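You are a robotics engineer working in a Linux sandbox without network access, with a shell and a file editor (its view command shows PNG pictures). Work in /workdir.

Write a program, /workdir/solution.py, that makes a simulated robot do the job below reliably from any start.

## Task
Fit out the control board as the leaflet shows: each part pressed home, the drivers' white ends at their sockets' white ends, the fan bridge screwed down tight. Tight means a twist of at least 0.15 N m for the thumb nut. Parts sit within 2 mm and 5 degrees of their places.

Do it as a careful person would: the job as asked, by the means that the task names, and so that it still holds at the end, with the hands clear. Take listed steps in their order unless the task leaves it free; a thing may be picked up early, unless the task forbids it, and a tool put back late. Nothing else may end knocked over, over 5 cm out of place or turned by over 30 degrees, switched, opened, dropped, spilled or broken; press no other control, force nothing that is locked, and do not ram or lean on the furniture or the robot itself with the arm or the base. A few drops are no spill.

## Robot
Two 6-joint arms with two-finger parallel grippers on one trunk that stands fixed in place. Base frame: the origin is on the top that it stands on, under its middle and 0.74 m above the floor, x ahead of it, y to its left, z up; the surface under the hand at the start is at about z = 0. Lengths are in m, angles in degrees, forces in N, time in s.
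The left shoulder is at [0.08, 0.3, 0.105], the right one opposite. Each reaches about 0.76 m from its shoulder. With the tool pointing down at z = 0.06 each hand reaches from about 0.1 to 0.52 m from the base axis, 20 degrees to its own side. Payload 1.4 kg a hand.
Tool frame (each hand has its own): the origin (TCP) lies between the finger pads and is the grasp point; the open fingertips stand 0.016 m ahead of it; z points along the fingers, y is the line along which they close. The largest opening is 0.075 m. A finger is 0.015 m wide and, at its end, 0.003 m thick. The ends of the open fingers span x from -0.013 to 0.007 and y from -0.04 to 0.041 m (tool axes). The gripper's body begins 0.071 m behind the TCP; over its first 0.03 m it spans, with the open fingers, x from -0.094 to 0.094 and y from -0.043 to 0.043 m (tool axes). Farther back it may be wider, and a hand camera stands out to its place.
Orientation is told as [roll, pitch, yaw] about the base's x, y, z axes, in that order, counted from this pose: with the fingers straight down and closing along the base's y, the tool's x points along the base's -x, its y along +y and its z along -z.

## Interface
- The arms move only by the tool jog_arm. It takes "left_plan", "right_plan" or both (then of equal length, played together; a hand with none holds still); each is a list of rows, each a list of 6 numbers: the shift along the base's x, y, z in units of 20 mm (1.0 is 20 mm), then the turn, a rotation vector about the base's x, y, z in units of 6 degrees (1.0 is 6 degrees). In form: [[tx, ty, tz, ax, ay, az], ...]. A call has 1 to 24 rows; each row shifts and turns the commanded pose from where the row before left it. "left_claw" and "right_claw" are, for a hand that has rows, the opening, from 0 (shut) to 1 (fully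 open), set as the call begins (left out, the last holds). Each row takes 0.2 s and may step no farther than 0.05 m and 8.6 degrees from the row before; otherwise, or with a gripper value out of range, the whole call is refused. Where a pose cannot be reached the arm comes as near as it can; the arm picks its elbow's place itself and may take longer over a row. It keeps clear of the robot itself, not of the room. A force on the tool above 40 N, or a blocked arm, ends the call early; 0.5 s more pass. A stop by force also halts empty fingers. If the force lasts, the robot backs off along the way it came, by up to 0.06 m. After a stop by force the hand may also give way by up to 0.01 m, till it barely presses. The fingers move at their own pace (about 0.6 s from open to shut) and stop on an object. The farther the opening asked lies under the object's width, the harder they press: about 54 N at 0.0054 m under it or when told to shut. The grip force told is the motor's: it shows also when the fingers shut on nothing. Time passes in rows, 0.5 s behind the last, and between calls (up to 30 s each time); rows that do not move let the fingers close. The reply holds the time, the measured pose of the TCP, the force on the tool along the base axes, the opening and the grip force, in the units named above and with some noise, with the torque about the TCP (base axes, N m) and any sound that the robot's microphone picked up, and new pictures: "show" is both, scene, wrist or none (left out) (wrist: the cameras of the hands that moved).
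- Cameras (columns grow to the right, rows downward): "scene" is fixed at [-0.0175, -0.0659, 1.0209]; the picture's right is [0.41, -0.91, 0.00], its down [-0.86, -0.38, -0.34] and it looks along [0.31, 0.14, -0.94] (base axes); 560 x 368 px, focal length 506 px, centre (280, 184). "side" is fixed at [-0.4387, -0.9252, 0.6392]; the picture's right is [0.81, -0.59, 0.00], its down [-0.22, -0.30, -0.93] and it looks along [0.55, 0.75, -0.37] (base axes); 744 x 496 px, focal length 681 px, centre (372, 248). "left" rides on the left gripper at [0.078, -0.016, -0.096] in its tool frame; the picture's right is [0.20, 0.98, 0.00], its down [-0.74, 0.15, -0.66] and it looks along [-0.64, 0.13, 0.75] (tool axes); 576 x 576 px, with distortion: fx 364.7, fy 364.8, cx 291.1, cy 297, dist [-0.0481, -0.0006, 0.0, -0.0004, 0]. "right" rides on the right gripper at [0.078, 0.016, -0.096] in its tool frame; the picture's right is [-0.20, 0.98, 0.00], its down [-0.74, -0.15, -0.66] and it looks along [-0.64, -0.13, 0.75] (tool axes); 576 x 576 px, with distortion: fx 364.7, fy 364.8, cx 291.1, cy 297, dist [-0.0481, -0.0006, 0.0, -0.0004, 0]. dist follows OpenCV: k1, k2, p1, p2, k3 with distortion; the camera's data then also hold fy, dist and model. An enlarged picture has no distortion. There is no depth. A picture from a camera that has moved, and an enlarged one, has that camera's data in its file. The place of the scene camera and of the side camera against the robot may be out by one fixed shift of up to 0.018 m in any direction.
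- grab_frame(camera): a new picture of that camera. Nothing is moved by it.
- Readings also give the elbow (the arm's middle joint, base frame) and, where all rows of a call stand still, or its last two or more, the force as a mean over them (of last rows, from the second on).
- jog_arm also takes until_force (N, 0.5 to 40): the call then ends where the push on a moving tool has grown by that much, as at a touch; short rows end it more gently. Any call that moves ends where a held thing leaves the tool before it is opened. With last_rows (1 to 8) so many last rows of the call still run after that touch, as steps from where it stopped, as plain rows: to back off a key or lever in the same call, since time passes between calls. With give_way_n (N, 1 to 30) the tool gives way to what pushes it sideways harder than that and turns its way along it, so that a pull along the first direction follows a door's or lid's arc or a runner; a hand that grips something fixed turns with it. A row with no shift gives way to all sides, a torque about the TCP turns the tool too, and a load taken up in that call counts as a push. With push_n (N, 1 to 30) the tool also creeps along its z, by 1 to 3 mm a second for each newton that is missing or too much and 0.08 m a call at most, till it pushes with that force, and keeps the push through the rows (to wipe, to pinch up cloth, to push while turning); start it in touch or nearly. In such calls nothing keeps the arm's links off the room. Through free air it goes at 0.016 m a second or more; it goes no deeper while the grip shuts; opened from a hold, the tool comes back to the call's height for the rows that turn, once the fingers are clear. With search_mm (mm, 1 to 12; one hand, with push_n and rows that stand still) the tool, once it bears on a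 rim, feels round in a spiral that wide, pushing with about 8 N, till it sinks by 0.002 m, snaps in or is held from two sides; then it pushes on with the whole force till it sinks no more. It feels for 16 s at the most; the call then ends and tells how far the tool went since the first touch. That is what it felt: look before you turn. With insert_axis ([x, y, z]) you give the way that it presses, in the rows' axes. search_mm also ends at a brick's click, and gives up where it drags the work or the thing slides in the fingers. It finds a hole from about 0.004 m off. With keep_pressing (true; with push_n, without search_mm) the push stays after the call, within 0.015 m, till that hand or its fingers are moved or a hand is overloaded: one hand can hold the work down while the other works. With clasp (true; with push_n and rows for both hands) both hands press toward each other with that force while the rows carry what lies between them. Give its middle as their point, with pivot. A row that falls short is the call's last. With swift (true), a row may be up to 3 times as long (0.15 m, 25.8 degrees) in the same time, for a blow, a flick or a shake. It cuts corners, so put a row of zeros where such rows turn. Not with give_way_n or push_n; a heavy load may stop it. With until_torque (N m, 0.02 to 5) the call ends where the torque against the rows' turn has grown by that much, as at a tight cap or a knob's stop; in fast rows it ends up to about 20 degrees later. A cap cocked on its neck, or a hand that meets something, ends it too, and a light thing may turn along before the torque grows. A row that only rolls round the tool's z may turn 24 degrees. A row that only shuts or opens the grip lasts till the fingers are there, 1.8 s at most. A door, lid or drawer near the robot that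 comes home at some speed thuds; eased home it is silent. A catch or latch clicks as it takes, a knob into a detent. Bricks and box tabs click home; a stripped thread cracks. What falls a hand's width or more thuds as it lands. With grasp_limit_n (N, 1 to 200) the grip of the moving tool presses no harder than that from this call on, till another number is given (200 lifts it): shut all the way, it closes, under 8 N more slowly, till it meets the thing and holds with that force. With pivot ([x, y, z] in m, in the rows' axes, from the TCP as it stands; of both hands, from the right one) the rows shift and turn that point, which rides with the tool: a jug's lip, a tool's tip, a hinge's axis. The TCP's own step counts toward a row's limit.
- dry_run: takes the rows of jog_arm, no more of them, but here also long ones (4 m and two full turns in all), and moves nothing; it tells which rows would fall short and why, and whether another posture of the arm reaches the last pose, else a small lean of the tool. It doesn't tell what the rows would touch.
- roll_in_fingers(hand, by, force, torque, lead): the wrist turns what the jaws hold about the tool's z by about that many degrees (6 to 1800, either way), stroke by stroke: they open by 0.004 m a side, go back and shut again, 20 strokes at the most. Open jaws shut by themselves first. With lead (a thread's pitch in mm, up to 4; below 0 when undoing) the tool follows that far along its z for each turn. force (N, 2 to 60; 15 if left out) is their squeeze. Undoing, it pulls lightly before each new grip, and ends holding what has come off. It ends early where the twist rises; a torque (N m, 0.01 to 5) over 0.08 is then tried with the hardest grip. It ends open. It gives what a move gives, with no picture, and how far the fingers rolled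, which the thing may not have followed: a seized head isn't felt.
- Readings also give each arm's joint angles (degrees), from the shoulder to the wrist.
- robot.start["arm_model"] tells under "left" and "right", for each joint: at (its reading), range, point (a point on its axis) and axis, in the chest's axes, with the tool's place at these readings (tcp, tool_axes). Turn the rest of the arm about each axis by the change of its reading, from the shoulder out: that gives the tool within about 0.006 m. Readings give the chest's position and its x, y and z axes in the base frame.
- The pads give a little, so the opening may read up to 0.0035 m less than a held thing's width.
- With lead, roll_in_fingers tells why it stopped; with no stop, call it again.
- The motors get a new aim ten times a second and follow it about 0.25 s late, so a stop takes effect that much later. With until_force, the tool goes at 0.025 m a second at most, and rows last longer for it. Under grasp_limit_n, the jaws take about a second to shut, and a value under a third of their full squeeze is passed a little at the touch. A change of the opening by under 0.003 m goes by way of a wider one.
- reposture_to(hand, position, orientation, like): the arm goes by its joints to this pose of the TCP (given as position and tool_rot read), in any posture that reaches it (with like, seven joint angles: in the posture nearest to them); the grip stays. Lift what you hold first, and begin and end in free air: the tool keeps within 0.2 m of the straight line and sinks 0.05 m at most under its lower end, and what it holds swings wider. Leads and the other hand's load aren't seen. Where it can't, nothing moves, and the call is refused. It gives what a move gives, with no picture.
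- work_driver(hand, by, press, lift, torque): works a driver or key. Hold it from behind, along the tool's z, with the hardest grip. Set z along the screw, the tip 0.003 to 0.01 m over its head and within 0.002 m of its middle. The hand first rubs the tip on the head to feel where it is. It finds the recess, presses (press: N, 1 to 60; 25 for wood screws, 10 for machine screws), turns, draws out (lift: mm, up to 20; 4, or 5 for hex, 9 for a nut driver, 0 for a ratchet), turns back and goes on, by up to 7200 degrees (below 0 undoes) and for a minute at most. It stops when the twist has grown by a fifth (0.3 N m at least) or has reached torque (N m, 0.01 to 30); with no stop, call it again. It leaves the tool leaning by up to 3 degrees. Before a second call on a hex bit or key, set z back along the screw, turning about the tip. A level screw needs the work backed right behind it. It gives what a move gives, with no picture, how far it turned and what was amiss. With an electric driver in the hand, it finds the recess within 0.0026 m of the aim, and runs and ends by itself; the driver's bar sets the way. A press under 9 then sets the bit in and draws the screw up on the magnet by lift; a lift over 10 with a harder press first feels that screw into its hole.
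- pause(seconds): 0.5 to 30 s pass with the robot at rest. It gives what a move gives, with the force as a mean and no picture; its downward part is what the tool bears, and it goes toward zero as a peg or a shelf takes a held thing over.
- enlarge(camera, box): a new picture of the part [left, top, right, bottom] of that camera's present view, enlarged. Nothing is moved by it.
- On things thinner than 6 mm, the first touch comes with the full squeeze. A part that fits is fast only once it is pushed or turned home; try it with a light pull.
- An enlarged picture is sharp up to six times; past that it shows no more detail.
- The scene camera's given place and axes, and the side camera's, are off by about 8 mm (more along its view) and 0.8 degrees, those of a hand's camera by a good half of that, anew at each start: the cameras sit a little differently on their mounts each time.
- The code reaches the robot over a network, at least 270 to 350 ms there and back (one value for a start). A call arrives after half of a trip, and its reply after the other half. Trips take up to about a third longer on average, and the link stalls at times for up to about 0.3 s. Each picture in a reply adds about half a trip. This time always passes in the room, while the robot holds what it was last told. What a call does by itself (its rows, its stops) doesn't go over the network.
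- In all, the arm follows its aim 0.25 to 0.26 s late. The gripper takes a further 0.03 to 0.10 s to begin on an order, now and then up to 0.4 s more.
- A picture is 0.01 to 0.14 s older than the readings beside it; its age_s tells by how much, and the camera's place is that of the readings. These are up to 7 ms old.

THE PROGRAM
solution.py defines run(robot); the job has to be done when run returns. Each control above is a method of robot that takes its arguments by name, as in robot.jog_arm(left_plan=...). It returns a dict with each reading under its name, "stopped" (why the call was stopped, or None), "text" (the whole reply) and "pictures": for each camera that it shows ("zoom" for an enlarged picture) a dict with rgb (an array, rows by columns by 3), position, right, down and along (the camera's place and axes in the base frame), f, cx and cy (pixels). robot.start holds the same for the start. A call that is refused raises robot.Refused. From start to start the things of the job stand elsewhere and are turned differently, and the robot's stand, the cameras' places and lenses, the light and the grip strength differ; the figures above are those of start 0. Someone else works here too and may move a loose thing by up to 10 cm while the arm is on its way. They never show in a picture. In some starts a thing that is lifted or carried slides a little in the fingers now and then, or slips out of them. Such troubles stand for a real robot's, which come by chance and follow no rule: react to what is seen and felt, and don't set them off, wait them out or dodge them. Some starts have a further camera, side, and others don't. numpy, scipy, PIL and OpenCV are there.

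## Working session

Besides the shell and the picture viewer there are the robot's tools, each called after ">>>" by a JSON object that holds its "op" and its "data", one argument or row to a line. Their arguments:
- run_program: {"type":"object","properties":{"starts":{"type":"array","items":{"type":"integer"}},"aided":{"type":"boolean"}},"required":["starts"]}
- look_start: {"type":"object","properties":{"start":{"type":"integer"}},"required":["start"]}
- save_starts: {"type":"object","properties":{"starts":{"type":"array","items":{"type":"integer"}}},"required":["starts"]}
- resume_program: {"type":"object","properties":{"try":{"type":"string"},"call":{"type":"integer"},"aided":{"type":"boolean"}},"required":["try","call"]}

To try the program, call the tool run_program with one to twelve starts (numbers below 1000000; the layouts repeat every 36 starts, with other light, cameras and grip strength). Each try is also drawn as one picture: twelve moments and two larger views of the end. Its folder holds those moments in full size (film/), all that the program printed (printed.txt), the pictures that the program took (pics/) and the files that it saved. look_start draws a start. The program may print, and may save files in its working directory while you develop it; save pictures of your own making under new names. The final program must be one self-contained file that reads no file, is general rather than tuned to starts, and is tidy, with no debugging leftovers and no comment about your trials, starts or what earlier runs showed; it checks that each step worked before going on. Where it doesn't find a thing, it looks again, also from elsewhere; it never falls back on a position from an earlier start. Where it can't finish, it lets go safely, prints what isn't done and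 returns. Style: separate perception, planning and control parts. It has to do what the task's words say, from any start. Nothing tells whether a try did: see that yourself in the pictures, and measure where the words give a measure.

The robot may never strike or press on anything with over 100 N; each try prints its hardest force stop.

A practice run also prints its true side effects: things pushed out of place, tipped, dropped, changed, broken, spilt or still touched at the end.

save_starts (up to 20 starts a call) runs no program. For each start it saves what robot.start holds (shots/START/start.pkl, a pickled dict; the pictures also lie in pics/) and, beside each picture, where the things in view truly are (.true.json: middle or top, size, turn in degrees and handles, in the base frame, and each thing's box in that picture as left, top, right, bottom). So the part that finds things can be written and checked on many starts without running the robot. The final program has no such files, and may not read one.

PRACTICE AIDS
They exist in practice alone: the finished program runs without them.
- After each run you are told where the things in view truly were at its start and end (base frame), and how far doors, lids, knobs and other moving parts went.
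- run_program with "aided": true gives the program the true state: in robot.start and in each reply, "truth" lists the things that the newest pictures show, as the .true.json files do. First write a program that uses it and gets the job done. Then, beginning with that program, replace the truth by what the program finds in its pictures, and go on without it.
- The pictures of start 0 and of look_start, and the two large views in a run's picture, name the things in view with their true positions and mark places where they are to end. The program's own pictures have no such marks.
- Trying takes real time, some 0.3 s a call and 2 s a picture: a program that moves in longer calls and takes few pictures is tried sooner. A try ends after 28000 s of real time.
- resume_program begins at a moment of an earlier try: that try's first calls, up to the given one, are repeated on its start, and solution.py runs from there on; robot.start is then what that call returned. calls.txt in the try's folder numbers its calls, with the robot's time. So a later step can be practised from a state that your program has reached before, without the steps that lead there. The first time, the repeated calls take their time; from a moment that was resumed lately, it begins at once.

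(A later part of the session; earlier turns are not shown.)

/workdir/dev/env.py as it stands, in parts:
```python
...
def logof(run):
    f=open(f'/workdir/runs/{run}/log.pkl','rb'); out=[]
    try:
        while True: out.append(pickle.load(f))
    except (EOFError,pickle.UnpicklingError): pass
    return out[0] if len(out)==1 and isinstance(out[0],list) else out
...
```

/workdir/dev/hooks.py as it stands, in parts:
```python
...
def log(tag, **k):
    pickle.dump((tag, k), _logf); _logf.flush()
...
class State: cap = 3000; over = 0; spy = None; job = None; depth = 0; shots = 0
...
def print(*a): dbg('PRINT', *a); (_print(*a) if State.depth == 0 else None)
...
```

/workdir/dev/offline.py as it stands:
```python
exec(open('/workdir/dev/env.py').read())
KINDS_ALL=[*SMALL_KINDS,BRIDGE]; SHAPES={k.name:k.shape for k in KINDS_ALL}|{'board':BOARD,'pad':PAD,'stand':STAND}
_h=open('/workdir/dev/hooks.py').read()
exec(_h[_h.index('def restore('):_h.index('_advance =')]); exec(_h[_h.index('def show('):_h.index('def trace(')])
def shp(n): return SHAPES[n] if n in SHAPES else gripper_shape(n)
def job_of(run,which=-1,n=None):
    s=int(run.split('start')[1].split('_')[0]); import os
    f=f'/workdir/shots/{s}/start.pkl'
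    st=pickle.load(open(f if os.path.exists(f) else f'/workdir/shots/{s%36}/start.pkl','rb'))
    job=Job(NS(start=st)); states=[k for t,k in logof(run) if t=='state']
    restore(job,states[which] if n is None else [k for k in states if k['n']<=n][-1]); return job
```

```bash
cd /workdir && grep -h "plan .*fuse" runs/01[3-9]*/debug.txt runs/020*/debug.txt | cut -c12-175; cat > dev/t53.py <<'E'
exec(open('/workdir/dev/offline.py').read())
import glob
for f in sorted(glob.glob('/workdir/runs/01[49]*/log.pkl')+glob.glob('/workdir/runs/020*/log.pkl')):
    out=[]
    for t,k in logof(f.split('/')[-2]):
        if t=='fit' and 'fuse' in str(k['shape']) and k['caller'] in('identify','refit'):
            u=k['pose'][2,:3]; out.append('%s%.1f/%.1f'%(k['caller'][0],np.degrees(u[2]),np.degrees(u[0])))
    print(f.split('/')[-2],' '.join(out))
E
python3 dev/t53.py
```

```text
  plan blue fuse@[ 465. -300.    2.] up[-0.  -1.   0.1]  -> Move(35.4 R w19+11 lean -2>-5 [ 415. -318.] up[ 0. -1.  0.] org[-6.2  0.  15.5])  (cpu 5)
  plan blue fuse@[ 415. -318.    2.] up[0. 1. 0.]  -> Move(7.8 R w19+11 lean 32>-55 final up[0. 0. 1.] org[-0.9  0.  17.1])  
  plan red fuse@[450. -67.   2.] up[-0.   1.   0.1]  -> Move(21.5 R w19+11 lean -5>0 [176. -63.] up[0. 1. 0.] org[ 6.2  0.  15. ])  
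  plan red fuse@[174. -61.   2.] up[0.  1.  0.1]  -> Move(7.0 R w19+11 lean 35>-50 final up[0. 0. 1.] org[-3.3  0.  16. ])  
  plan blue fuse@[222. -83.   2.] up[-0.  1.  0.]  -> Move(21.5 L w19+11 lean -2>0 [208. -74.] up[0. 1. 0.] org[ 6.2  0.  15. ])  
  plan blue fuse@[204. -75.   2.] up[ 0.  -1.   0.1]  -> Move(7.8 L w19+11 lean 31>-55 final up[0. 0. 1.] org[-0.9  0.  17.1])  
  plan red fuse@[ 434. -152.    3.] up[0. 1. 0.]  -> Move(21.7 R w19+11 lean -3>0 [ 445. -243.] up[0. 1. 0.] org[ 6.2  0.  15. ])  
  plan red fuse@[ 445. -242.    2.] up[-0.  -1.   0.1]  -> Move(7.0 R w19+11 lean 35>-50 final up[0. 0. 1.] org[-3.3  0.  16. ])  
  plan blue fuse@[180.  -8.   2.] up[-0.   1.   0.1]  -> Move(21.6 R w19+11 lean -3>0 [ 251. -153.] up[0. 1. 0.] org[ 6.2  0.  15. ])  
  plan blue fuse@[ 250. -151.    3.] up[-0.  -1.   0.1]  -> Move(7.0 R w19+11 lean 34>-50 final up[0. 0. 1.] org[-3.3  0.  16. ])  
  plan red fuse@[293. 129.  10.] up[ 0. -0. -1.]  -> None  (cpu 8)
  plan red fuse@[293. 128.  10.] up[ 0. -0. -1.]  -> None  (cpu 8)
  plan red fuse@[293. 128.  10.] up[-0.  0. -1.]  -> None  (cpu 8)
  plan red fuse@[293. 128.  10.] up[-0.  0. -1.]  -> None  (cpu 7)
  plan red fuse@[293. 127.  10.] up[-0.  0. -1.]  -> None  (cpu 8)
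  plan red fuse@[292. 127.  10.] up[ 0. -0. -1.]  -> None  (cpu 8)
  plan red fuse@[292. 128.  10.] up[ 0. -0. -1.]  -> None  (cpu 8)
  plan red fuse@[292. 128.  10.] up[ 0. -0. -1.]  -> None  (cpu 8)
  plan red fuse@[294. 127.   9.] up[ 0.  0. -1.]  -> None  (cpu 8)
  plan red fuse@[295. 127.   9.] up[ 0. -0. -1.]  -> None  (cpu 8)
  plan red fuse@[293. 128.  10.] up[-0. -0. -1.]  -> None  (cpu 8)
  plan red fuse@[295. 129.  10.] up[ 0.  0. -1.]  -> None  (cpu 8)
  plan blue fuse@[226. -29.   2.] up[-0. -1.  0.]  -> Move(21.6 L w19+11 lean -3>0 [127. 106.] up[0. 1. 0.] org[ 6.2  0.  15. ])  
  plan blue fuse@[131. 106.   2.] up[-0.  -1.   0.1]  -> Move(7.0 L w19+11 lean 36>-50 final up[0. 0. 1.] org[-3.3  0.  16. ])  
  plan red fuse@[ 399. -234.    4.] up[ 0.  -1.  -0.2]  -> Move(22.2 R w19+11 lean 6>-5 [127. 106.] up[0. 1. 0.] org[ 6.2  0.  13. ])  
  plan red fuse@[127. 104.   2.] up[0.  1.  0.1]  -> Move(7.8 R w19+11 lean 31>-55 final up[0. 0. 1.] org[-0.9  0.  17.1])  
  plan blue fuse@[223. -27.   2.] up[0. 1. 0.]  -> Move(21.5 L w19+11 lean -2>0 [127. 121.] up[0. 1. 0.] org[ 6.2  0.  15. ])  (cpu 5)
  plan blue fuse@[130. 122.   2.] up[0.  1.  0.1]  -> Move(7.8 L w19+11 lean 31>-55 final up[0. 0. 1.] org[-0.9  0.  17.1])  (cpu 5)
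  plan red fuse@[ 398. -232.    4.] up[ 0.  -1.  -0.2]  -> Move(24.0 R w19+11 lean -4>-15 [127. 121.] up[0. 1. 0.] org[10.   0.  11.9])  (cpu 5)
  plan red fuse@[175.  44.   2.] up[0.  1.  0.1]  -> Move(21.6 L w19+11 lean -4>0 [127. 121.] up[0. 1. 0.] org[ 6.2  0.  15. ])  
  plan red fuse@[131. 120.   2.] up[-0.  -1.   0.1]  -> Move(7.0 R w19+11 lean 36>-50 final up[0. 0. 1.] org[-3.3  0.  16. ])  (cpu 5)
  plan blue fuse@[ 444. -290.    2.] up[-0. -1.  0.]  -> Move(22.0 R w19+11 lean -3>0 [ 445. -207.] up[0. 1. 0.] org[ 6.2  0.  15. ])  (cpu 4)
  plan blue fuse@[ 450. -280.    2.] up[ 0. -1.  0.]  -> Move(22.2 R w19+11 lean 3>5 [ 445. -207.] up[0. 1. 0.] org[ 6.2  0.  15.5])  (cpu 4)
  plan blue fuse@[ 446. -247.    2.] up[-0.  1.  0.]  -> Move(22.4 R w19+11 lean -13>-10 [ 445. -207.] up[0. 1. 0.] org[ 6.1  0.  13.9])  (cpu 5)
  plan blue fuse@[ 443. -209.    2.] up[0.  1.  0.1]  -> Move(7.0 R w19+11 lean 35>-50 final up[0. 0. 1.] org[-3.3  0.  16. ])  (cpu 4)
014_start0 i2.5/0.6 i57.2/-2.0 i2.3/0.1 i-1.3/2.7 i3.0/-0.4 r3.3/-0.6 i2.6/0.1 r2.7/-1.0 i4.7/-0.9 r4.2/0.0 i5.1/0.6 r4.4/0.6 i57.2/1.9 i57.1/4.2 i57.1/4.1 i0.0/0.0 i-1.8/-57.3 i-57.1/4.3 i57.2/-3.8 i0.0/0.0 i2.8/2.5 i57.3/-0.4 i57.3/0.7 i-57.3/-0.1 i57.3/-0.7 i0.4/0.7 i-1.5/-4.9 i-1.2/-3.3 i22.6/-1.0 i57.3/-1.1 i57.3/0.0 i57.3/1.9
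014_start1 i2.5/-0.8 i57.2/-1.7 i3.3/-0.9
014_start2 i3.0/2.2 i-0.8/-7.2 i3.7/0.7
014_start4 i2.7/-1.7 i4.1/-1.0 i2.2/-0.0 r2.6/0.2 i3.6/0.6 r3.5/-0.7 i2.8/2.1 r2.9/1.6 i5.4/-0.7 r4.5/0.8
019_start39 i2.9/-1.5 i-12.7/0.0 i2.5/0.4 r3.7/-0.2 i3.7/0.2 r4.4/-0.9 i-11.0/0.7 r-10.9/0.0 i3.6/1.3 r3.8/0.1 i3.8/-0.2 r3.0/0.2
019_start4 i2.8/2.0 i0.7/1.3
019_start54 i0.2/-0.3 i-27.9/0.5 i4.7/0.9
019_start68 i4.9/-0.5 i-0.8/-6.3 i3.3/-3.3
020_start12 i3.8/-0.2 i-0.3/-1.3 i2.3/-1.3 r3.7/0.6 i4.5/0.7 i2.0/1.1 r1.9/-0.5 i3.7/-0.3 i2.8/-0.3 r4.3/0.2 i4.6/0.3 r3.8/-0.0
020_start18 i10.2/3.7 i57.2/1.9 i56.7/-0.2 i-57.3/-1.0 i2.8/-0.9
020_start24 i-19.1/-2.1 i3.7/0.7 i3.1/0.4
020_start32 i54.4/-5.5 i-4.0/-2.5 i3.7/0.0
020_start4 i2.6/1.9 i0.7/-0.7
```

```bash
cd /workdir && wc -l src/*.py && cat dev/build.sh && cat dev/e8.py && cat dev/hooks.py && ls runs | tail -20
```

```text
    20 src/00_head.py
   178 src/10_geometry.py
    74 src/15_kinematics.py
   185 src/20_models.py
   266 src/30_fit.py
   177 src/40_calibration.py
   110 src/45_parts.py
   229 src/46_bench.py
   198 src/50_space.py
   207 src/55_grasps.py
   270 src/60_control.py
   248 src/70_eyes.py
   288 src/74_hands.py
   143 src/80_job.py
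  2593 total
#!/bin/bash
# build.sh [dev files...]: sources, then any development additions
cd /workdir; cat src/*.py "$@" > solution.py; python3 -m py_compile solution.py && wc -l solution.py
# partial jobs and dropped parts
ONLY = {18: ['driver FEED'], 32: ['driver FEED'], 24: ['driver FEED'], 4: ['fan bridge', 'left nut', 'right nut'], 12: ['driver X', '15 A fuse', 'relay', 'BED plug']}
DROPS = {4: {'thumb nut': [0.5, 0.3]}, 12: {'blue driver': [0.5], 'blue fuse': [0.5], 'relay': [0.4], 'plug': [0.7]}}
State.cap = {4: 1400, 12: 1300}.get(start_number(), 800 if start_number() < 36 else 3800)
_carry_out = Job.carry_out
def carry_out(self):
    if start_number() not in ONLY: return _carry_out(self)
    self.eyes.calibrate(); self.eyes.survey()
    for step in STEPS:
        for name, kind, place in step:
            if name in ONLY[start_number()] and self.fit(name, kind, self.bench.board @ pose(place)): self.undone.remove(name)
Job.carry_out = carry_out
_follow2 = Arm.follow
def follow(self, way, *a, **k):
    drops = DROPS.get(start_number(), {}).get(self.load.kind.name) if self.load else None
    if drops and sys._getframe(1).f_code.co_name == 'move' and len(way) > 4 and self.gap > 2:
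        cut = max(int(len(way) * drops.pop(0)), 2)
        _follow2(self, way[:cut], *a, **k); dbg('DROP', show(self.load), np.round(self.carried[:3, 3]))
        self.grip(self.gap + 10); self.grip(0.0)
        raise Setback('dropped')
    return _follow2(self, way, *a, **k)
_follow2_code = None
Arm.follow = follow


# ---- development hooks ----
import pickle, time, sys, traceback, functools, collections
np.set_printoptions(precision=2, suppress=True, linewidth=200)
_logf = open('log.pkl', 'wb')
def log(tag, **k):
    pickle.dump((tag, k), _logf); _logf.flush()
def pack(view):
    return dict(png=cv2.imencode('.jpg', np.uint8(np.clip(view.rgb, 0, 255)), [cv2.IMWRITE_JPEG_QUALITY, 96, cv2.IMWRITE_JPEG_SAMPLING_FACTOR, cv2.IMWRITE_JPEG_SAMPLING_FACTOR_444])[1], f=view.f, cx=view.centre[0] + .5, cy=view.centre[1] + .5, camera=view.camera.copy())
G = collections.namedtuple('G', '')  # placeholder
class TimeUp(Exception): pass
class State: cap = 3000; over = 0; spy = None; job = None; depth = 0; shots = 0
class Spy:
    def __init__(s, robot):
        s.r = robot; s.start = robot.start; s.Refused = robot.Refused; s.n = 0; s.t0 = time.time(); s.clock = 0; s.last = robot.start; State.spy = s
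    def __getattr__(s, name):
        if name.startswith('__'): raise AttributeError(name)
        def call(**k):
            s.n += 1
            if s.clock > State.cap:
                State.over += 1
                if State.over == 1 or State.over > 40: raise TimeUp()
            r = getattr(s.r, name)(**k); s.clock = r.get('clock') or s.clock
            if 'left_position' in r: s.last = r
            extra = [l for l in r.get('text', '').split('\n') if l and not l.startswith(('left_', 'right_', 'chest', 'clock', 'left joints', 'right joints', 'stops so far')) and 'times; it has' not in l]
            if extra: dbg('[%s]' % name, ' | '.join(extra)[:500])
            log('call', n=s.n, name=name, args=k, reply={a: b for a, b in r.items() if a not in ('pictures', 'text')})
            return r
        return call
_out = open('debug.txt', 'w', buffering=1)
_print = print
def dbg(*a): _print('%4d %4.0f' % (State.spy.n, State.spy.clock) if State.spy else '', ' ' * State.depth, *a, file=_out)
def print(*a): dbg('PRINT', *a); (_print(*a) if State.depth == 0 else None)
KINDS_ALL = [*SMALL_KINDS, BRIDGE]
NAMES = {id(k.shape): k.name for k in KINDS_ALL}; NAMES[id(BOARD)] = 'board'; NAMES[id(PAD)] = 'pad'; NAMES[id(STAND)] = 'stand'
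for _g in range(-2, 80): NAMES[id(gripper_shape(_g))] = _g
SHAPES = {k.name: k.shape for k in KINDS_ALL} | {'board': BOARD, 'pad': PAD, 'stand': STAND}
def pb(blockers): return [(NAMES[id(s)], w) for s, w in blockers if id(s) in NAMES]
def show(v):
    if isinstance(v, Part): return '%s@%s up%s' % (v.kind.name, np.round(v.middle), np.round(v.pose[2, :3], 1))
    if isinstance(v, Arm): return v.side
    if isinstance(v, Kind): return v.name
    if isinstance(v, Move):
        lean = lambda T: round(float(np.degrees(np.arccos(np.clip(-(T @ v.grasp)[2, 2], -1, 1))) * np.sign((T @ v.grasp)[2, 0] + 1e-9)))
        return 'Move(%.1f %s w%.0f+%.0f lean %d>%d %s up%s org%s)' % (v.cost, 'LR'[v.arm], v.width, v.spare, lean(v.source), lean(v.target), 'final' if v.final else np.round(v.target[:2, 3]), np.round(v.target[2, :3]), np.round(inv(v.grasp)[:3, 3], 1))
    if isinstance(v, np.ndarray): return str(np.round(v[:3, 3], 1)) if v.shape == (4, 4) else str(np.round(v, 2)) if v.size < 8 else ''
    if isinstance(v, (tuple, list)): return '(' + ' '.join(show(x) for x in v[:3]) + ')'
    if isinstance(v, (float, np.floating)): return '%.2f' % v
    return str(v) if isinstance(v, (str, int, bool, np.bool_, type(None))) else ''
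def trace(cls, name, after=None, enter=False):
    f = getattr(cls, name)
    @functools.wraps(f)
    def g(self, *a, **k):
        head = name + ' ' + ' '.join(show(x) for x in a)
        if enter: dbg('>', head)
        State.depth += 1; t = time.process_time()
        try: r = f(self, *a, **k)
        except Setback as e:
            State.depth -= 1
            if not getattr(e, 'told', 0): e.told = 1; dbg('SETBACK in', head, ':', e)
            raise
        State.depth -= 1; t = time.process_time() - t
        extra = after(self, r, *a, **k) if after else ''
        if extra is not None and not (enter and r is None and not extra): dbg(name if enter else head, '->', show(r), extra, '(cpu %.0f)' % t if t > 4 and not enter else '')
        return r
    setattr(cls, name, g)
def keep(tag, view, shape, where, blockers, **k):
    State.shots += 1
    log('fit', n=State.shots, call=State.spy.n, caller=tag, view=pack(view), pose=where, blockers=pb(blockers), shape=NAMES.get(id(shape)), **k); return '#%d' % State.shots
_track, _identify, _fit_shape, _Chart = track, identify, fit_shape, Chart
def track(view, kind, expected, prior, blockers, *a):
    fit = _track(view, kind, expected, prior, blockers, *a); c = sys._getframe(1).f_code.co_name
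    if c == 'fit_in_views' and sys._getframe(2).f_code.co_name != 'inspect': return fit
    dbg(c, keep(c, view, kind.shape, fit.pose, blockers, start=expected, prior=prior), np.round(difference(fit.pose, expected), 1), 'sup %.2f' % fit.support); return fit
def identify(views, kinds, centre, *a, **kw):
    r = _identify(views, kinds, centre, *a, **kw)
    if r:
        p = r[0].part; dbg('identify', keep('identify', views[-1][0], p.kind.shape, p.pose, views[-1][1], centre=centre, kinds=[k.name for k in kinds], nviews=len(views)), show(p), 'ev %.0f lead %.0f sup %.2f low %.1f' % (r[0].evidence, lead_of(r), r[0].support, p.corners[:, 2].min()))
    return r
def fit_shape(view, shape, start, prior, reach=1.5, blockers=(), **k):
    fit = _fit_shape(view, shape, start, prior, reach, blockers, **k); f = sys._getframe(1); c = f.f_code.co_name
    if c == 'register':
        p = f.f_locals['point']; dbg(NAMES[id(shape)], keep(c, view, shape, fit.pose, blockers, start=start), np.round(apply(fit.pose @ inv(start), p) - p, 1), 'sup %.2f n %d' % (fit.support, fit.points))
    return fit
_find_in_seat = find_in_seat
def find_in_seat(view, kind, seat, blockers):
    fit = _find_in_seat(view, kind, seat, blockers); dbg('seat', keep('seat', view, kind.shape, fit.pose, blockers, start=seat), 'sup %.2f' % fit.support); return fit
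class Chart(_Chart):
    def __init__(s, view, blockers):
        _Chart.__init__(s, view, blockers); dbg('chart', keep('chart', view, PAD, np.eye(4), blockers), np.round(view.camera[:3, 3]))
def _force(arm): return 'F%s gap %.1f' % (np.array(State.spy.last[arm.side + '_contact_force']), arm.gap)
def _rel(arm): return ('part-seat %s ' % np.round(offset_from(arm.load.kind, arm.carried, State.seatpose), 1) if arm.load and getattr(State, 'seatpose', None) is not None and np.linalg.norm(arm.carried[:3, 3] - State.seatpose[:3, 3]) < 25 else 'z %.1f ' % arm.tool[2, 3]) + _force(arm)
def snapshot(job):
    b = job.bench; t = b.terrain
    return dict(n=State.spy.n, fixtures={NAMES[id(s)]: w for s, w in b.fixtures.items()}, parts=[(p.kind.name, p.pose, p.covariance, p.home) for p in b.parts], terrain=np.packbits([t.free, t.shown, t.paper]),
                arms=[dict(errors=a.model.errors, command=a.command, q=a.q, aim=a.aim, play=a.play, lead=a.lead, in_step=a.in_step, gap=a.gap) for a in job.trunk.arms], undone=list(job.undone))
def restore(job, d):
    b = job.bench; K = {k.name: k for k in KINDS_ALL}
    b.fixtures = {SHAPES[n]: w for n, w in d['fixtures'].items()}; b.parts = [Part(K[n], w, c, h) for n, w, c, h in d['parts']]
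    b.terrain.free, b.terrain.shown, b.terrain.paper = np.unpackbits(d['terrain'])[:3 * NOWHERE.size].reshape(3, *NOWHERE.shape) > 0; b.terrain.update()
    for a, s in zip(job.trunk.arms, d['arms']):
        a.model.adopt(s["errors"]); a.command = s.get("command", a.kinematics.forward(s["aim"])); a.q, a.aim, a.play, a.lead, a.in_step, a.gap = (s[k] for k in ('q', 'aim', 'play', 'lead', 'in_step', 'gap'))
    job.undone = list(d['undone'])
_advance = Job.advance
def advance(self, part, seat):
    State.seatpose = seat; log('state', **snapshot(self)); return _advance(self, part, seat)
Job.advance = advance
def _surveyed(self, r, *a):
    if State.job: log('state', **snapshot(State.job))
    return 'missing %s fixtures %s' % ([k.name for k in KINDS_ALL if self.bench.missing(k)], [NAMES[id(s)] for s in self.bench.fixtures])
trace(Eyes, 'calibrate'); trace(Eyes, 'survey', _surveyed, True); trace(Eyes, 'check_seat')
trace(Trunk, 'move', lambda *a, **k: None); trace(Arm, 'jog', lambda *a, **k: None)
trace(Arm, 'lower', lambda s, r, *a: _rel(s)); trace(Arm, 'push', lambda s, r, *a: _rel(s))
trace(Hands, 'pick', lambda s, r, *a: _force(r), True); trace(Hands, 'reach_round', lambda s, r, p, m: 'err %s' % np.round(difference(r.tool, p.pose @ m.grasp), 1))
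trace(Hands, 'set_down', None, True); trace(Hands, 'insert', None, True); trace(Hands, 'line_up', lambda s, r, arm, seat: _rel(arm) + ' q3 %.0f' % arm.q[2]); trace(Hands, 'press', None, True); trace(Hands, 'recover', None, True)
trace(Hands, 'screw_down', None, True); trace(Job, 'plan'); trace(Job, 'make_room', None, True); trace(Job, 'advance', None, True); trace(Job, 'fit', None, True)
_init = Job.__init__
def __init__(self, robot): _init(self, robot); State.job = self
Job.__init__ = __init__
_follow = Arm.follow
def follow(self, way, *a, **k):
    _follow(self, way, *a, **k); callers = [sys._getframe(i).f_code.co_name for i in (1, 2)]
    if 'work_loose' in callers: dbg('loose', np.round(self.carried[:3, 3], 1), np.round(difference(self.carried, self.load.pose), 1), 'lag %.0f' % self.lag, _force(self), State.spy.last[self.side + '_torque'])
    if 'stroke' in callers and 'bearing' in k: State.twists.append('%.2f/%.1f' % (self.torque[2], (self.aim - self.q)[5]))
Arm.follow = follow
_stroke = Hands.stroke
def stroke(self, arm, *a):
    State.twists = []
    try: return _stroke(self, arm, *a)
    finally: dbg('twists', ' '.join(State.twists))
Hands.stroke = stroke
def start_number(): return int(os.getcwd().split('start')[-1].split('_')[0])
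_run = run
def run(robot):
    try: _run(Spy(robot))
    except TimeUp: dbg('TIME UP')
    except Exception: dbg(traceback.format_exc()); raise
    finally: dbg('END wall %.0f cpu %.0f' % (time.time() - State.spy.t0, time.process_time()))
014_start4
015_start1
015_start2
015_start21
015_start3
016_start1
017_start1
018_start1
018_start18
018_start2
018_start24
019_start39
019_start4
019_start54
019_start68
020_start12
020_start18
020_start24
020_start32
020_start4
```

```bash
cd /workdir && cat src/80_job.py
```

```text
# ======================================================================================
# The job
# ======================================================================================

def stands_in(part, seat):
    """Whether a part has entered its place."""
    offset = offset_from(part.kind, part.pose, seat)
    return np.hypot(*offset[:2]) < 3.5 and offset[2] < part.kind.pins + 0.5 and np.linalg.norm(offset[3:]) < 27


def is_seated(offset):
    return offset is not None and np.hypot(*offset[:2]) < 1.9 and abs(offset[2]) < 1.4 and np.linalg.norm(offset[3:5]) < 4


class Job:
    def __init__(self, robot):
        self.bench = Bench()
        self.trunk = Trunk(robot, self.bench)
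        self.eyes = Eyes(self.trunk)
        self.hands = Hands(self.eyes)
        self.undone = [name for step in STEPS for name, _, _ in step]

    def carry_out(self):
        """Does the leaflet's steps in their order, up to one that can't be done."""
        self.eyes.calibrate()
        self.eyes.survey()
        for step in STEPS:
            for name, kind, place in 2 * step:
                if name in self.undone and self.fit(name, kind, self.bench.board @ pose(place)):
                    self.undone.remove(name)
            if any(name in self.undone for name, _, _ in step):
                return

    def fit(self, name, kind, seat):
        """Brings a part of this kind home, move by move; tells whether that worked."""
        part = None
        for arm in self.trunk.arms:
            arm.reach.shunned.clear()
        for _ in range(12):
            try:
                while self.bench.last_seen:
                    lost, near = self.bench.last_seen.popitem()
                    self.eyes.survey(near, [lost])
                if not self.bench.loose(kind):
                    self.eyes.survey(seat[:3, 3], [kind])
                if not self.bench.loose(kind):
                    print(f"{name}: no {kind.name} was found")
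                    return False
                if part not in self.bench.loose(kind):
                    part = min(self.bench.loose(kind), key=lambda each: not stands_in(each, seat) and (
                        300 * each.setbacks + np.linalg.norm(each.middle - seat[:3, 3])))
                if self.advance(part, seat):
                    part.home = True
                    return True
            except Setback as setback:
                print(f"{name}: {setback}; trying again")
                self.hands.recover()
                if part is not None:
                    part.setbacks, part = part.setbacks + 1, None
        return False

    def advance(self, part, seat):
        """Makes the next move of a part; tells whether it is home now."""
        self.eyes.inspect(part)
        if stands_in(part, seat) and part.kind is not BRIDGE and (part.kind is NUT or part.setbacks % 3 < 2):
            return self.finish(part, seat)
        others = [other for other in self.bench.loose() if other is not part]
        target = bounding_boxes(part.kind.shape, seat)
        hindering = [other for other in others if box_gaps(other.corners[None], np.zeros(len(other.corners)), target, 9).min() < 4]
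        move = None if hindering else self.plan(part, lambda planner: planner.toward(part.pose, seat, part.rests))
        if move is None and not hindering and part.pose[2, 2] < 0.9:
            move = self.plan(part, lambda planner: planner.aside(part.pose, 0.45))
        if move is None:
            self.make_room(hindering or others, part, seat)
            return False
        arm = self.hands.pick(part, move)
        if not move.final:
            part.rests += (move.target[2, :3],)
            self.hands.set_down(arm, move.target)
            return False
        snapped = self.hands.insert(arm, seat)
        self.hands.let_go(arm, RELEASE_OPENING)
        offset = self.eyes.check_seat(arm, part, seat)
        if is_seated(offset) and (snapped or part.kind is BRIDGE):
            return True
        if offset is None or part.kind is BRIDGE or not stands_in(part, seat):
            raise Setback(f"the {part.kind.name} does not sit in its place")
        return self.finish(part, seat)

    def plan(self, part, wanted):
        """The move that a planner gives for a part, with the fingers opened less if there is no other way."""
        boxes = [self.trunk.boxes(arm, [part]) for arm in self.trunk.arms]
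        spots = free_spots(boxes[0], self.bench.terrain, part.middle, part.kind.shape.reach)
        for spare in (SPARE_OPENING, RELEASE_OPENING):
            move = wanted(MovePlanner([arm.reach for arm in self.trunk.arms], part.kind, boxes, self.bench.board, spots, spare))
            if move is not None:
                return move
        return None

    def make_room(self, others, part, seat):
        """Sets aside the loose part that lies nearest to a part or to its place."""
        def distance(other):
            return min(np.linalg.norm(other.middle - point) for point in (part.middle, seat[:3, 3])) - other.kind.shape.reach

        for other in sorted(others, key=distance):
            if distance(other) < 45 + part.kind.shape.reach:
                self.eyes.inspect(other)
                move = self.plan(other, lambda planner: planner.aside(other.pose))
                if move is not None:
                    return self.hands.set_down(self.hands.pick(other, move), move.target)
        raise Setback(f"there is no way to take the {part.kind.name}")

    def finish(self, part, seat):
        """Gets a part home that already stands in its place."""
        if part.kind is NUT:
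            self.hands.screw_down(part, seat)
            return True
        arm, tool = self.hands.hover(part, seat)
        offset = self.eyes.check_seat(arm, part, seat)
        for _ in range(2):
            if offset is None or not stands_in(part, seat):
                break
            self.hands.press(arm, part, tool)
            offset = self.eyes.check_seat(arm, part, seat)
            if is_seated(offset):
                return True
        raise Setback(f"the {part.kind.name} did not go home")


def run(robot):
    job = Job(robot)
    try:
        job.carry_out()
    except Setback as setback:
        print(f"Stopped: {setback}")
    finally:
        job.hands.recover()
        for arm in job.trunk.arms:
            with suppress(Setback):
                job.trunk.park(arm)
        print("Not done: " + ", ".join(job.undone) if job.undone else "The board is fitted out.")
```

```bash
cd /workdir && cat src/74_hands.py
```

```text
# ======================================================================================
# Handling: taking parts, setting them down and putting them home
# ======================================================================================

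PUSHES = (10, 16, 22, 27, 31)
FINGERTIPS = np.array([-0.8, 0, 16])
NUT_TWIST = 0.28  # N m as read, mean of two readings; friction in the wrist takes a little of it


def clear_height(tool, part):
    """How far a tool at a part has to rise for its fingertips to be well over it."""
    return part.corners[:, 2].max() - apply(tool, [(-6, 0, 16), (6, 0, 16)])[:, 2].min() + 16


class Hands:
    """The steps of the work; each one checks its outcome and raises a Setback if that is amiss."""

    def __init__(self, eyes):
        self.eyes, self.trunk, self.bench = eyes, eyes.trunk, eyes.bench

    def costs(self, arm, tools, opening, without=(), lift=0.0):
        return arm.reach.costs(tools, arm.reach.hand(opening), self.trunk.boxes(arm, without), lift)

    # Taking and setting down

    def reach_round(self, part, move):
        """Brings the open fingers round a part."""
        arm, opening, part.pose = self.trunk.arms[move.arm], move.width + move.spare, move.source
        goal = part.pose @ move.grasp
        way_up = unit(EZ - goal[:3, 1] * goal[2, 1])
        height = clear_height(goal, part)
        self.trunk.travel(arm, arm.joints_for(shifted(goal, way_up * height)), opening)
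        if not self.eyes.refit(arm, part):
            raise Setback(f"the {part.kind.name} is no longer where it was")
        seen = part.pose
        self.bench.ground(part)
        arm.trim = part.pose @ inv(seen) @ arm.trim
        planned, goal = goal, part.pose @ move.grasp
        if np.any(np.array(pose_gap(goal, planned)) > 4) and np.isinf(self.costs(arm, shifted(goal, 2 * EZ)[None], opening, [part])):
            raise Setback(f"the {part.kind.name} has shifted")
        fine = min(move.spare / 12, 0.8)
        over = shifted(goal, way_up * (height - 11))
        arm.glide(over)
        arm.settle(over, (2.5 * fine, 2.5 * fine, 3, 1.5, 1.5, 2), rounds=2)
        ready = arm.raised(goal, 3.0)
        arm.glide(ready, 0.15)
        arm.settle(ready, (fine, fine, 1.8, 1.2, 1.2, 1.5), rounds=3)
        tips_low = apply(goal, [(-6.3, 0, 15.5), (6.2, 0, 15)])[:, 2].min() < part.corners[:, 2].min() + 1.8
        arm.lower(goal[2, 3] - 1.2 * tips_low)
        return arm

    def pick(self, part, move):
        arm = self.reach_round(part, move)
        for _ in range(2):
            with suppress(Setback):
                arm.grip(0.0)
                break
        if not move.width - 4.5 < arm.gap < move.width + 2:
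            arm.grip(move.width + move.spare)
            raise Setback(f"the {part.kind.name} was not gripped")
        arm.load, arm.held, arm.gripped = part, inv(arm.tool) @ part.pose, arm.gap
        if self.way_out(arm).any():
            self.work_loose(arm)
        self.lift(arm)
        if not self.eyes.measure_load(arm):
            raise Setback(f"the {part.kind.name} can't be made out in the fingers")
        return arm

    def way_out(self, arm):
        return way_out(arm.load.kind, arm.carried, self.bench.board)

    def work_loose(self, arm):
        """Draws a load that is caught in the printed board out sideways, twisting it to and fro till it gives."""
        start, outward = arm.carried, unit(self.way_out(arm))
        for stroke in range(40):
            origin = arm.carried[:3, 3]
            twisted = pose((*origin[:2], start[2, 3]), rot(EZ * 16 * (-1) ** stroke) @ start[:3, :3])
            bearing = arm.bearing(9 * outward + 6 * EZ, origin)
            arm.follow([arm.q, arm.joints_for(twisted @ inv(arm.held))], dwell=0, bearing=bearing)
            if np.linalg.norm(arm.carried[:3, 3] - origin) > 12:
                break
        arm.relax()

    def lift(self, arm):
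        """Raises the hand; a load that turns out to be caught is let go of where it is."""
        arm.rise(EZ * 32)
        if arm.load and (arm.lag > 14 or self.way_out(arm).any()):
            name = arm.load.kind.name
            arm.relax()
            self.let_go(arm, RELEASE_OPENING)
            raise Setback(f"the {name} is caught")

    def let_go(self, arm, spare):
        """Opens the fingers and draws them up and away."""
        part, part.pose = arm.load, arm.carried
        part.covariance = np.linalg.inv(belief(2, 3))
        arm.load = None
        arm.grip(arm.gap + 1 + spare)
        arm.rise(EZ * clear_height(arm.tool, part))

    def set_down(self, arm, target=None):
        """Sets the load down at the target, or else wherever it can rest."""
        part = arm.load
        spots = free_spots(self.trunk.boxes(arm), self.bench.terrain, arm.tool[:3, 3], part.kind.shape.reach)
        targets = [resting_pose(part.kind, spot, up, heading) for up in part.kind.rests for spot in spots for heading in range(0, 360, 20)]
        targets = np.array([part.pose] + targets + ([] if target is None else [target]))
        costs = self.costs(arm, pose(2.5 * EZ) @ targets @ inv(arm.held), arm.gap + RELEASE_OPENING)
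        costs[0] = min(costs[0] + 12, 99)
        if target is not None:
            costs[:-1] += 10 + 10 * np.linalg.norm(targets[:-1, 2, :3] - target[2, :3], axis=1)
        target = targets[costs.argmin()]
        self.trunk.travel(arm, arm.joints_for(shifted(target @ inv(arm.held), EZ * 26)))
        self.eyes.measure_load(arm)
        goal = target @ inv(arm.held)
        ready = arm.raised(goal, 5.0)
        arm.glide(ready, 0.2)
        arm.settle(ready, (3, 3, 2.5, 0.8, 0.8, 3), rounds=3)
        arm.lower(goal[2, 3] - 1.5)
        self.let_go(arm, 8)
        self.bench.ground(part)

    # Putting home

    def line_up(self, arm, seat):
        """Brings the load's pins, or its holes, just over their place."""
        kind = arm.load.kind
        entry = shifted(seat, EZ * kind.pins)
        shift, tilt, turn = kind.leeway
        for attempt in range(7):
            self.eyes.register(arm, entry[:3, 3], kind.shape.reach + 22)
            goal = arm.raised(entry @ inv(arm.held), 3.5)
            tip = apply(arm.held, EZ * kind.shape.lo[:, 2].min())
            tolerance = np.array([shift, shift, 1.5, tilt, tilt, turn]) * (1.4 + 0.3 * max(attempt - 2, 0))
            if arm.settle(goal, tolerance, tip, rounds=0):
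                return
            if pose_gap(arm.tool, goal)[0] > 4:
                arm.glide(shifted(goal, EZ * 1.5), 0.15)
            arm.settle(goal, tolerance / 1.4, tip)
        raise Setback(f"the {kind.name} could not be lined up")

    def insert(self, arm, seat):
        """Puts the load into its place as far as the hand can follow; tells whether it snapped home."""
        part, kind = arm.load, arm.load.kind
        seats, heights = like_poses(kind, seat), np.arange(0, kind.pins - 1.4, 0.75)
        costs = np.array([self.costs(arm, pose(EZ * (height + 1)) @ seats @ inv(arm.held), arm.gap + 2) + height for height in heights])
        entries = pose(EZ * kind.pins) @ seats @ inv(arm.held)
        costs += arm.reach.joint_costs(entries) + arm.reach.sway(entries) + np.nan_to_num(np.abs(arm.model.rough_joints(entries)[:, 5])) / 60
        if np.isinf(costs.min()):
            raise Setback(f"the {kind.name} sits badly in the fingers")
        seat = seats[costs.min(0).argmin()]
        floor = heights[np.isfinite(costs[:, costs.min(0).argmin()])][0]
        self.trunk.travel(arm, arm.joints_for(shifted(seat @ inv(arm.held), EZ * (kind.pins + 16))))
        for _ in range(4):
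            self.line_up(arm, seat)
            snapped = (self.slip_on if kind in (BRIDGE, NUT) else self.push_in)(arm, seat, floor)
            if snapped is not None:
                arm.relax()
                return snapped
            arm.rise(EZ * 9, 0.15)
        raise Setback(f"the {kind.name} would not go in")

    def push_in(self, arm, seat, floor):
        """Pushes the load in, no lower than the floor; None if it missed, else whether it snapped home."""
        kind = arm.load.kind
        arm.lower(arm.tool[2, 3] - (arm.carried[2, 3] - seat[2, 3]) + max(kind.pins - 3, floor))
        for force in PUSHES if angle_between(arm.tool[:3, 2], -EZ) < 30 else PUSHES[:2]:
            if floor and arm.carried[2, 3] - seat[2, 3] < floor + 0.3:
                break
            if arm.push(force, arm.carried[:3, 3]):
                return True
            if force == PUSHES[0] and arm.carried[2, 3] - seat[2, 3] > kind.pins - 2.5:
                self.eyes.register(arm, seat[:3, 3], kind.shape.reach + 22)
                if arm.carried[2, 3] - seat[2, 3] > kind.pins - 0.9:
                    return None
        return False

    def slip_on(self, arm, seat, floor):
        """Lowers the load over its studs; None if it missed."""
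        kind = arm.load.kind
        arm.lower(arm.tool[2, 3] - (arm.carried[2, 3] - seat[2, 3]) + kind.pins - 4.5)
        self.eyes.register(arm, seat[:3, 3], kind.shape.reach + 22)
        ends = apply(arm.carried, [(x, 0, 0) for x in (POST_X if kind is BRIDGE else [0])])
        if ends[:, 2].max() - seat[2, 3] > kind.pins - 0.9:
            return None
        if kind is BRIDGE:
            arm.glide(seat @ inv(arm.held), 0.1)
            arm.push(4, arm.carried[:3, 3])
        return False

    def hover(self, part, seat):
        """Brings the fingertips, a little apart, over a part that stands in its place; gives the arm and the tool's pose on the part."""
        shape = part.kind.shape
        top, opening = apply(seat, EZ * shape.hi[:, 2].max()), 2 * shape.hi[:, 0].max() - 8.5
        turns = np.array(list(itertools.product((-90, 90), range(-16, 17, 4))))
        tools = np.array([pose(top, seat[:3, :3] @ rot(EZ * heading) @ rot(EY * lean) @ DOWN) @ pose(-FINGERTIPS) for heading, lean in turns])
        costs = np.array([self.costs(arm, tools, opening, [part], part.kind.pins + 4) + np.abs(turns[:, 1]) / 2 + self.trunk.is_parked(arm)
                          for arm in self.trunk.arms])
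        side, k = np.unravel_index(costs.argmin(), costs.shape)
        if np.isinf(costs[side, k]):
            raise Setback(f"the {part.kind.name} can't be reached from above")
        arm = self.trunk.arms[side]
        self.trunk.travel(arm, arm.joints_for(shifted(tools[k], EZ * (part.kind.pins + 22))), opening)
        return arm, tools[k]

    def press(self, arm, part, tool):
        """Presses a part home with the fingertips."""
        goal = shifted(tool, apply(part.pose, EZ * part.kind.shape.hi[:, 2].max()) - apply(tool, FINGERTIPS))
        ready = arm.raised(goal, 4.0)
        arm.glide(ready, 0.2)
        arm.settle(ready, (0.8, 0.8, 2, 1.5, 1.5, 4), FINGERTIPS, rounds=3)
        arm.lower(goal[2, 3] - 1.5)
        snapped = any(arm.push(force, apply(arm.tool, FINGERTIPS)) for force in PUSHES)
        arm.relax()
        arm.rise(EZ * 26)
        return snapped

    def screw_down(self, nut, seat):
        """Turns a nut that stands on its stud, stroke by stroke, till it is down and tight."""
        plans = [plan_stroke(arm.reach, seat, self.trunk.boxes(arm, [nut])) for arm in self.trunk.arms]
        arm, (_, run) = max(zip(self.trunk.arms, plans), key=lambda option: option[1][0] - 30 * self.trunk.is_parked(option[0]))
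        if len(run) * STROKE_STEP < 60:
            raise Setback("there is no room to turn the thumb nut")
        opening, tight, heights = NUT.holds[0][1] + SPARE_OPENING, False, []
        patience = int(2 * 360 / (len(run) * STROKE_STEP)) + 3
        self.trunk.travel(arm, arm.joints_for(shifted(run[0], EZ * 36)), opening)
        while len(heights) <= patience or min(heights[-patience:]) < min(heights[:-patience]) - 0.2:
            offset = self.eyes.check_seat(arm, nut, seat)
            if offset is None or np.hypot(*offset[:2]) > 3:
                raise Setback("the thumb nut is not on its stud")
            if tight and offset[2] < 1.8:
                return arm.rise(EZ * 30)
            heights.append(offset[2])
            tools = pose((*offset[:2], max(offset[2], 0))) @ run
            if arm.tool[2, 3] > tools[0, 2, 3] + 4:
                arm.glide(tools[0], 0.2)
            arm.settle(tools[0], (0.6, 0.6, 1.5, 1.5, 1.5, 5), EZ * 7, rounds=3)
            tight = self.stroke(arm, tools, opening, 5 if offset[2] < 2.8 else len(run))
        raise Setback("the thumb nut did not get tight")

    def stroke(self, arm, tools, opening, at_a_time):
        """Grips a nut, turns it through these tool poses or till it is tight, lets go and turns back; tells if it is tight."""
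        way, twists = np.array([arm.joints_for(tool) for tool in tools]), [0.0, 0.0]
        try:
            arm.grip(0.0)
            turning = way + (arm.q - way[0]) * (1, 1, 1, 1, 1, 0)
            for first in range(1, len(way), at_a_time):
                arm.follow([arm.q, *turning[first:first + at_a_time]], bearing=arm.bearing(-6 * EZ, arm.tool[:3, 3]))
                twists.append(arm.torque[2])
                if np.mean(twists[-2:]) > NUT_TWIST:
                    break
        finally:
            arm.grip(opening)
        arm.follow([arm.q, *way[:first + at_a_time - 1][::-1]])
        return np.mean(twists[-2:]) > NUT_TWIST

    # After a setback

    def back_off(self, arm):
        if arm.load and abs(arm.gap - arm.gripped) > 3.5:
            self.eyes.lose(arm.load, arm.carried[:3, 3])
            arm.load = None
        for _ in range(2):
            with suppress(Setback):
                arm.relax()
                if arm.tool[2, 3] < 85:
                    self.lift(arm)
                break

    def recover(self):
        """Gets both hands empty and into free air."""
        for arm in self.trunk.arms:
            if not self.trunk.is_parked(arm) or arm.load:
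                arm.reach.shunned.append(arm.q)
                self.back_off(arm)
            for _ in range(4):
                if arm.load:
                    try:
                        self.set_down(arm)
                    except Setback:
                        self.back_off(arm)
            if arm.load:
                with suppress(Setback):
                    lowest = apply(arm.carried, arm.load.kind.shape.corners)[:, 2].min()
                    arm.glide(shifted(arm.tool, EZ * (self.bench.level_under(arm.tool[:3, 3]) - lowest)), 0.15)
                with suppress(Setback):
                    self.let_go(arm, RELEASE_OPENING)
```

```bash
cd /workdir && cat > dev/cap.py <<'E'
State.cap = 3800
E
dev/build.sh dev/hooks.py dev/cap.py
```

```text
2733 solution.py
```

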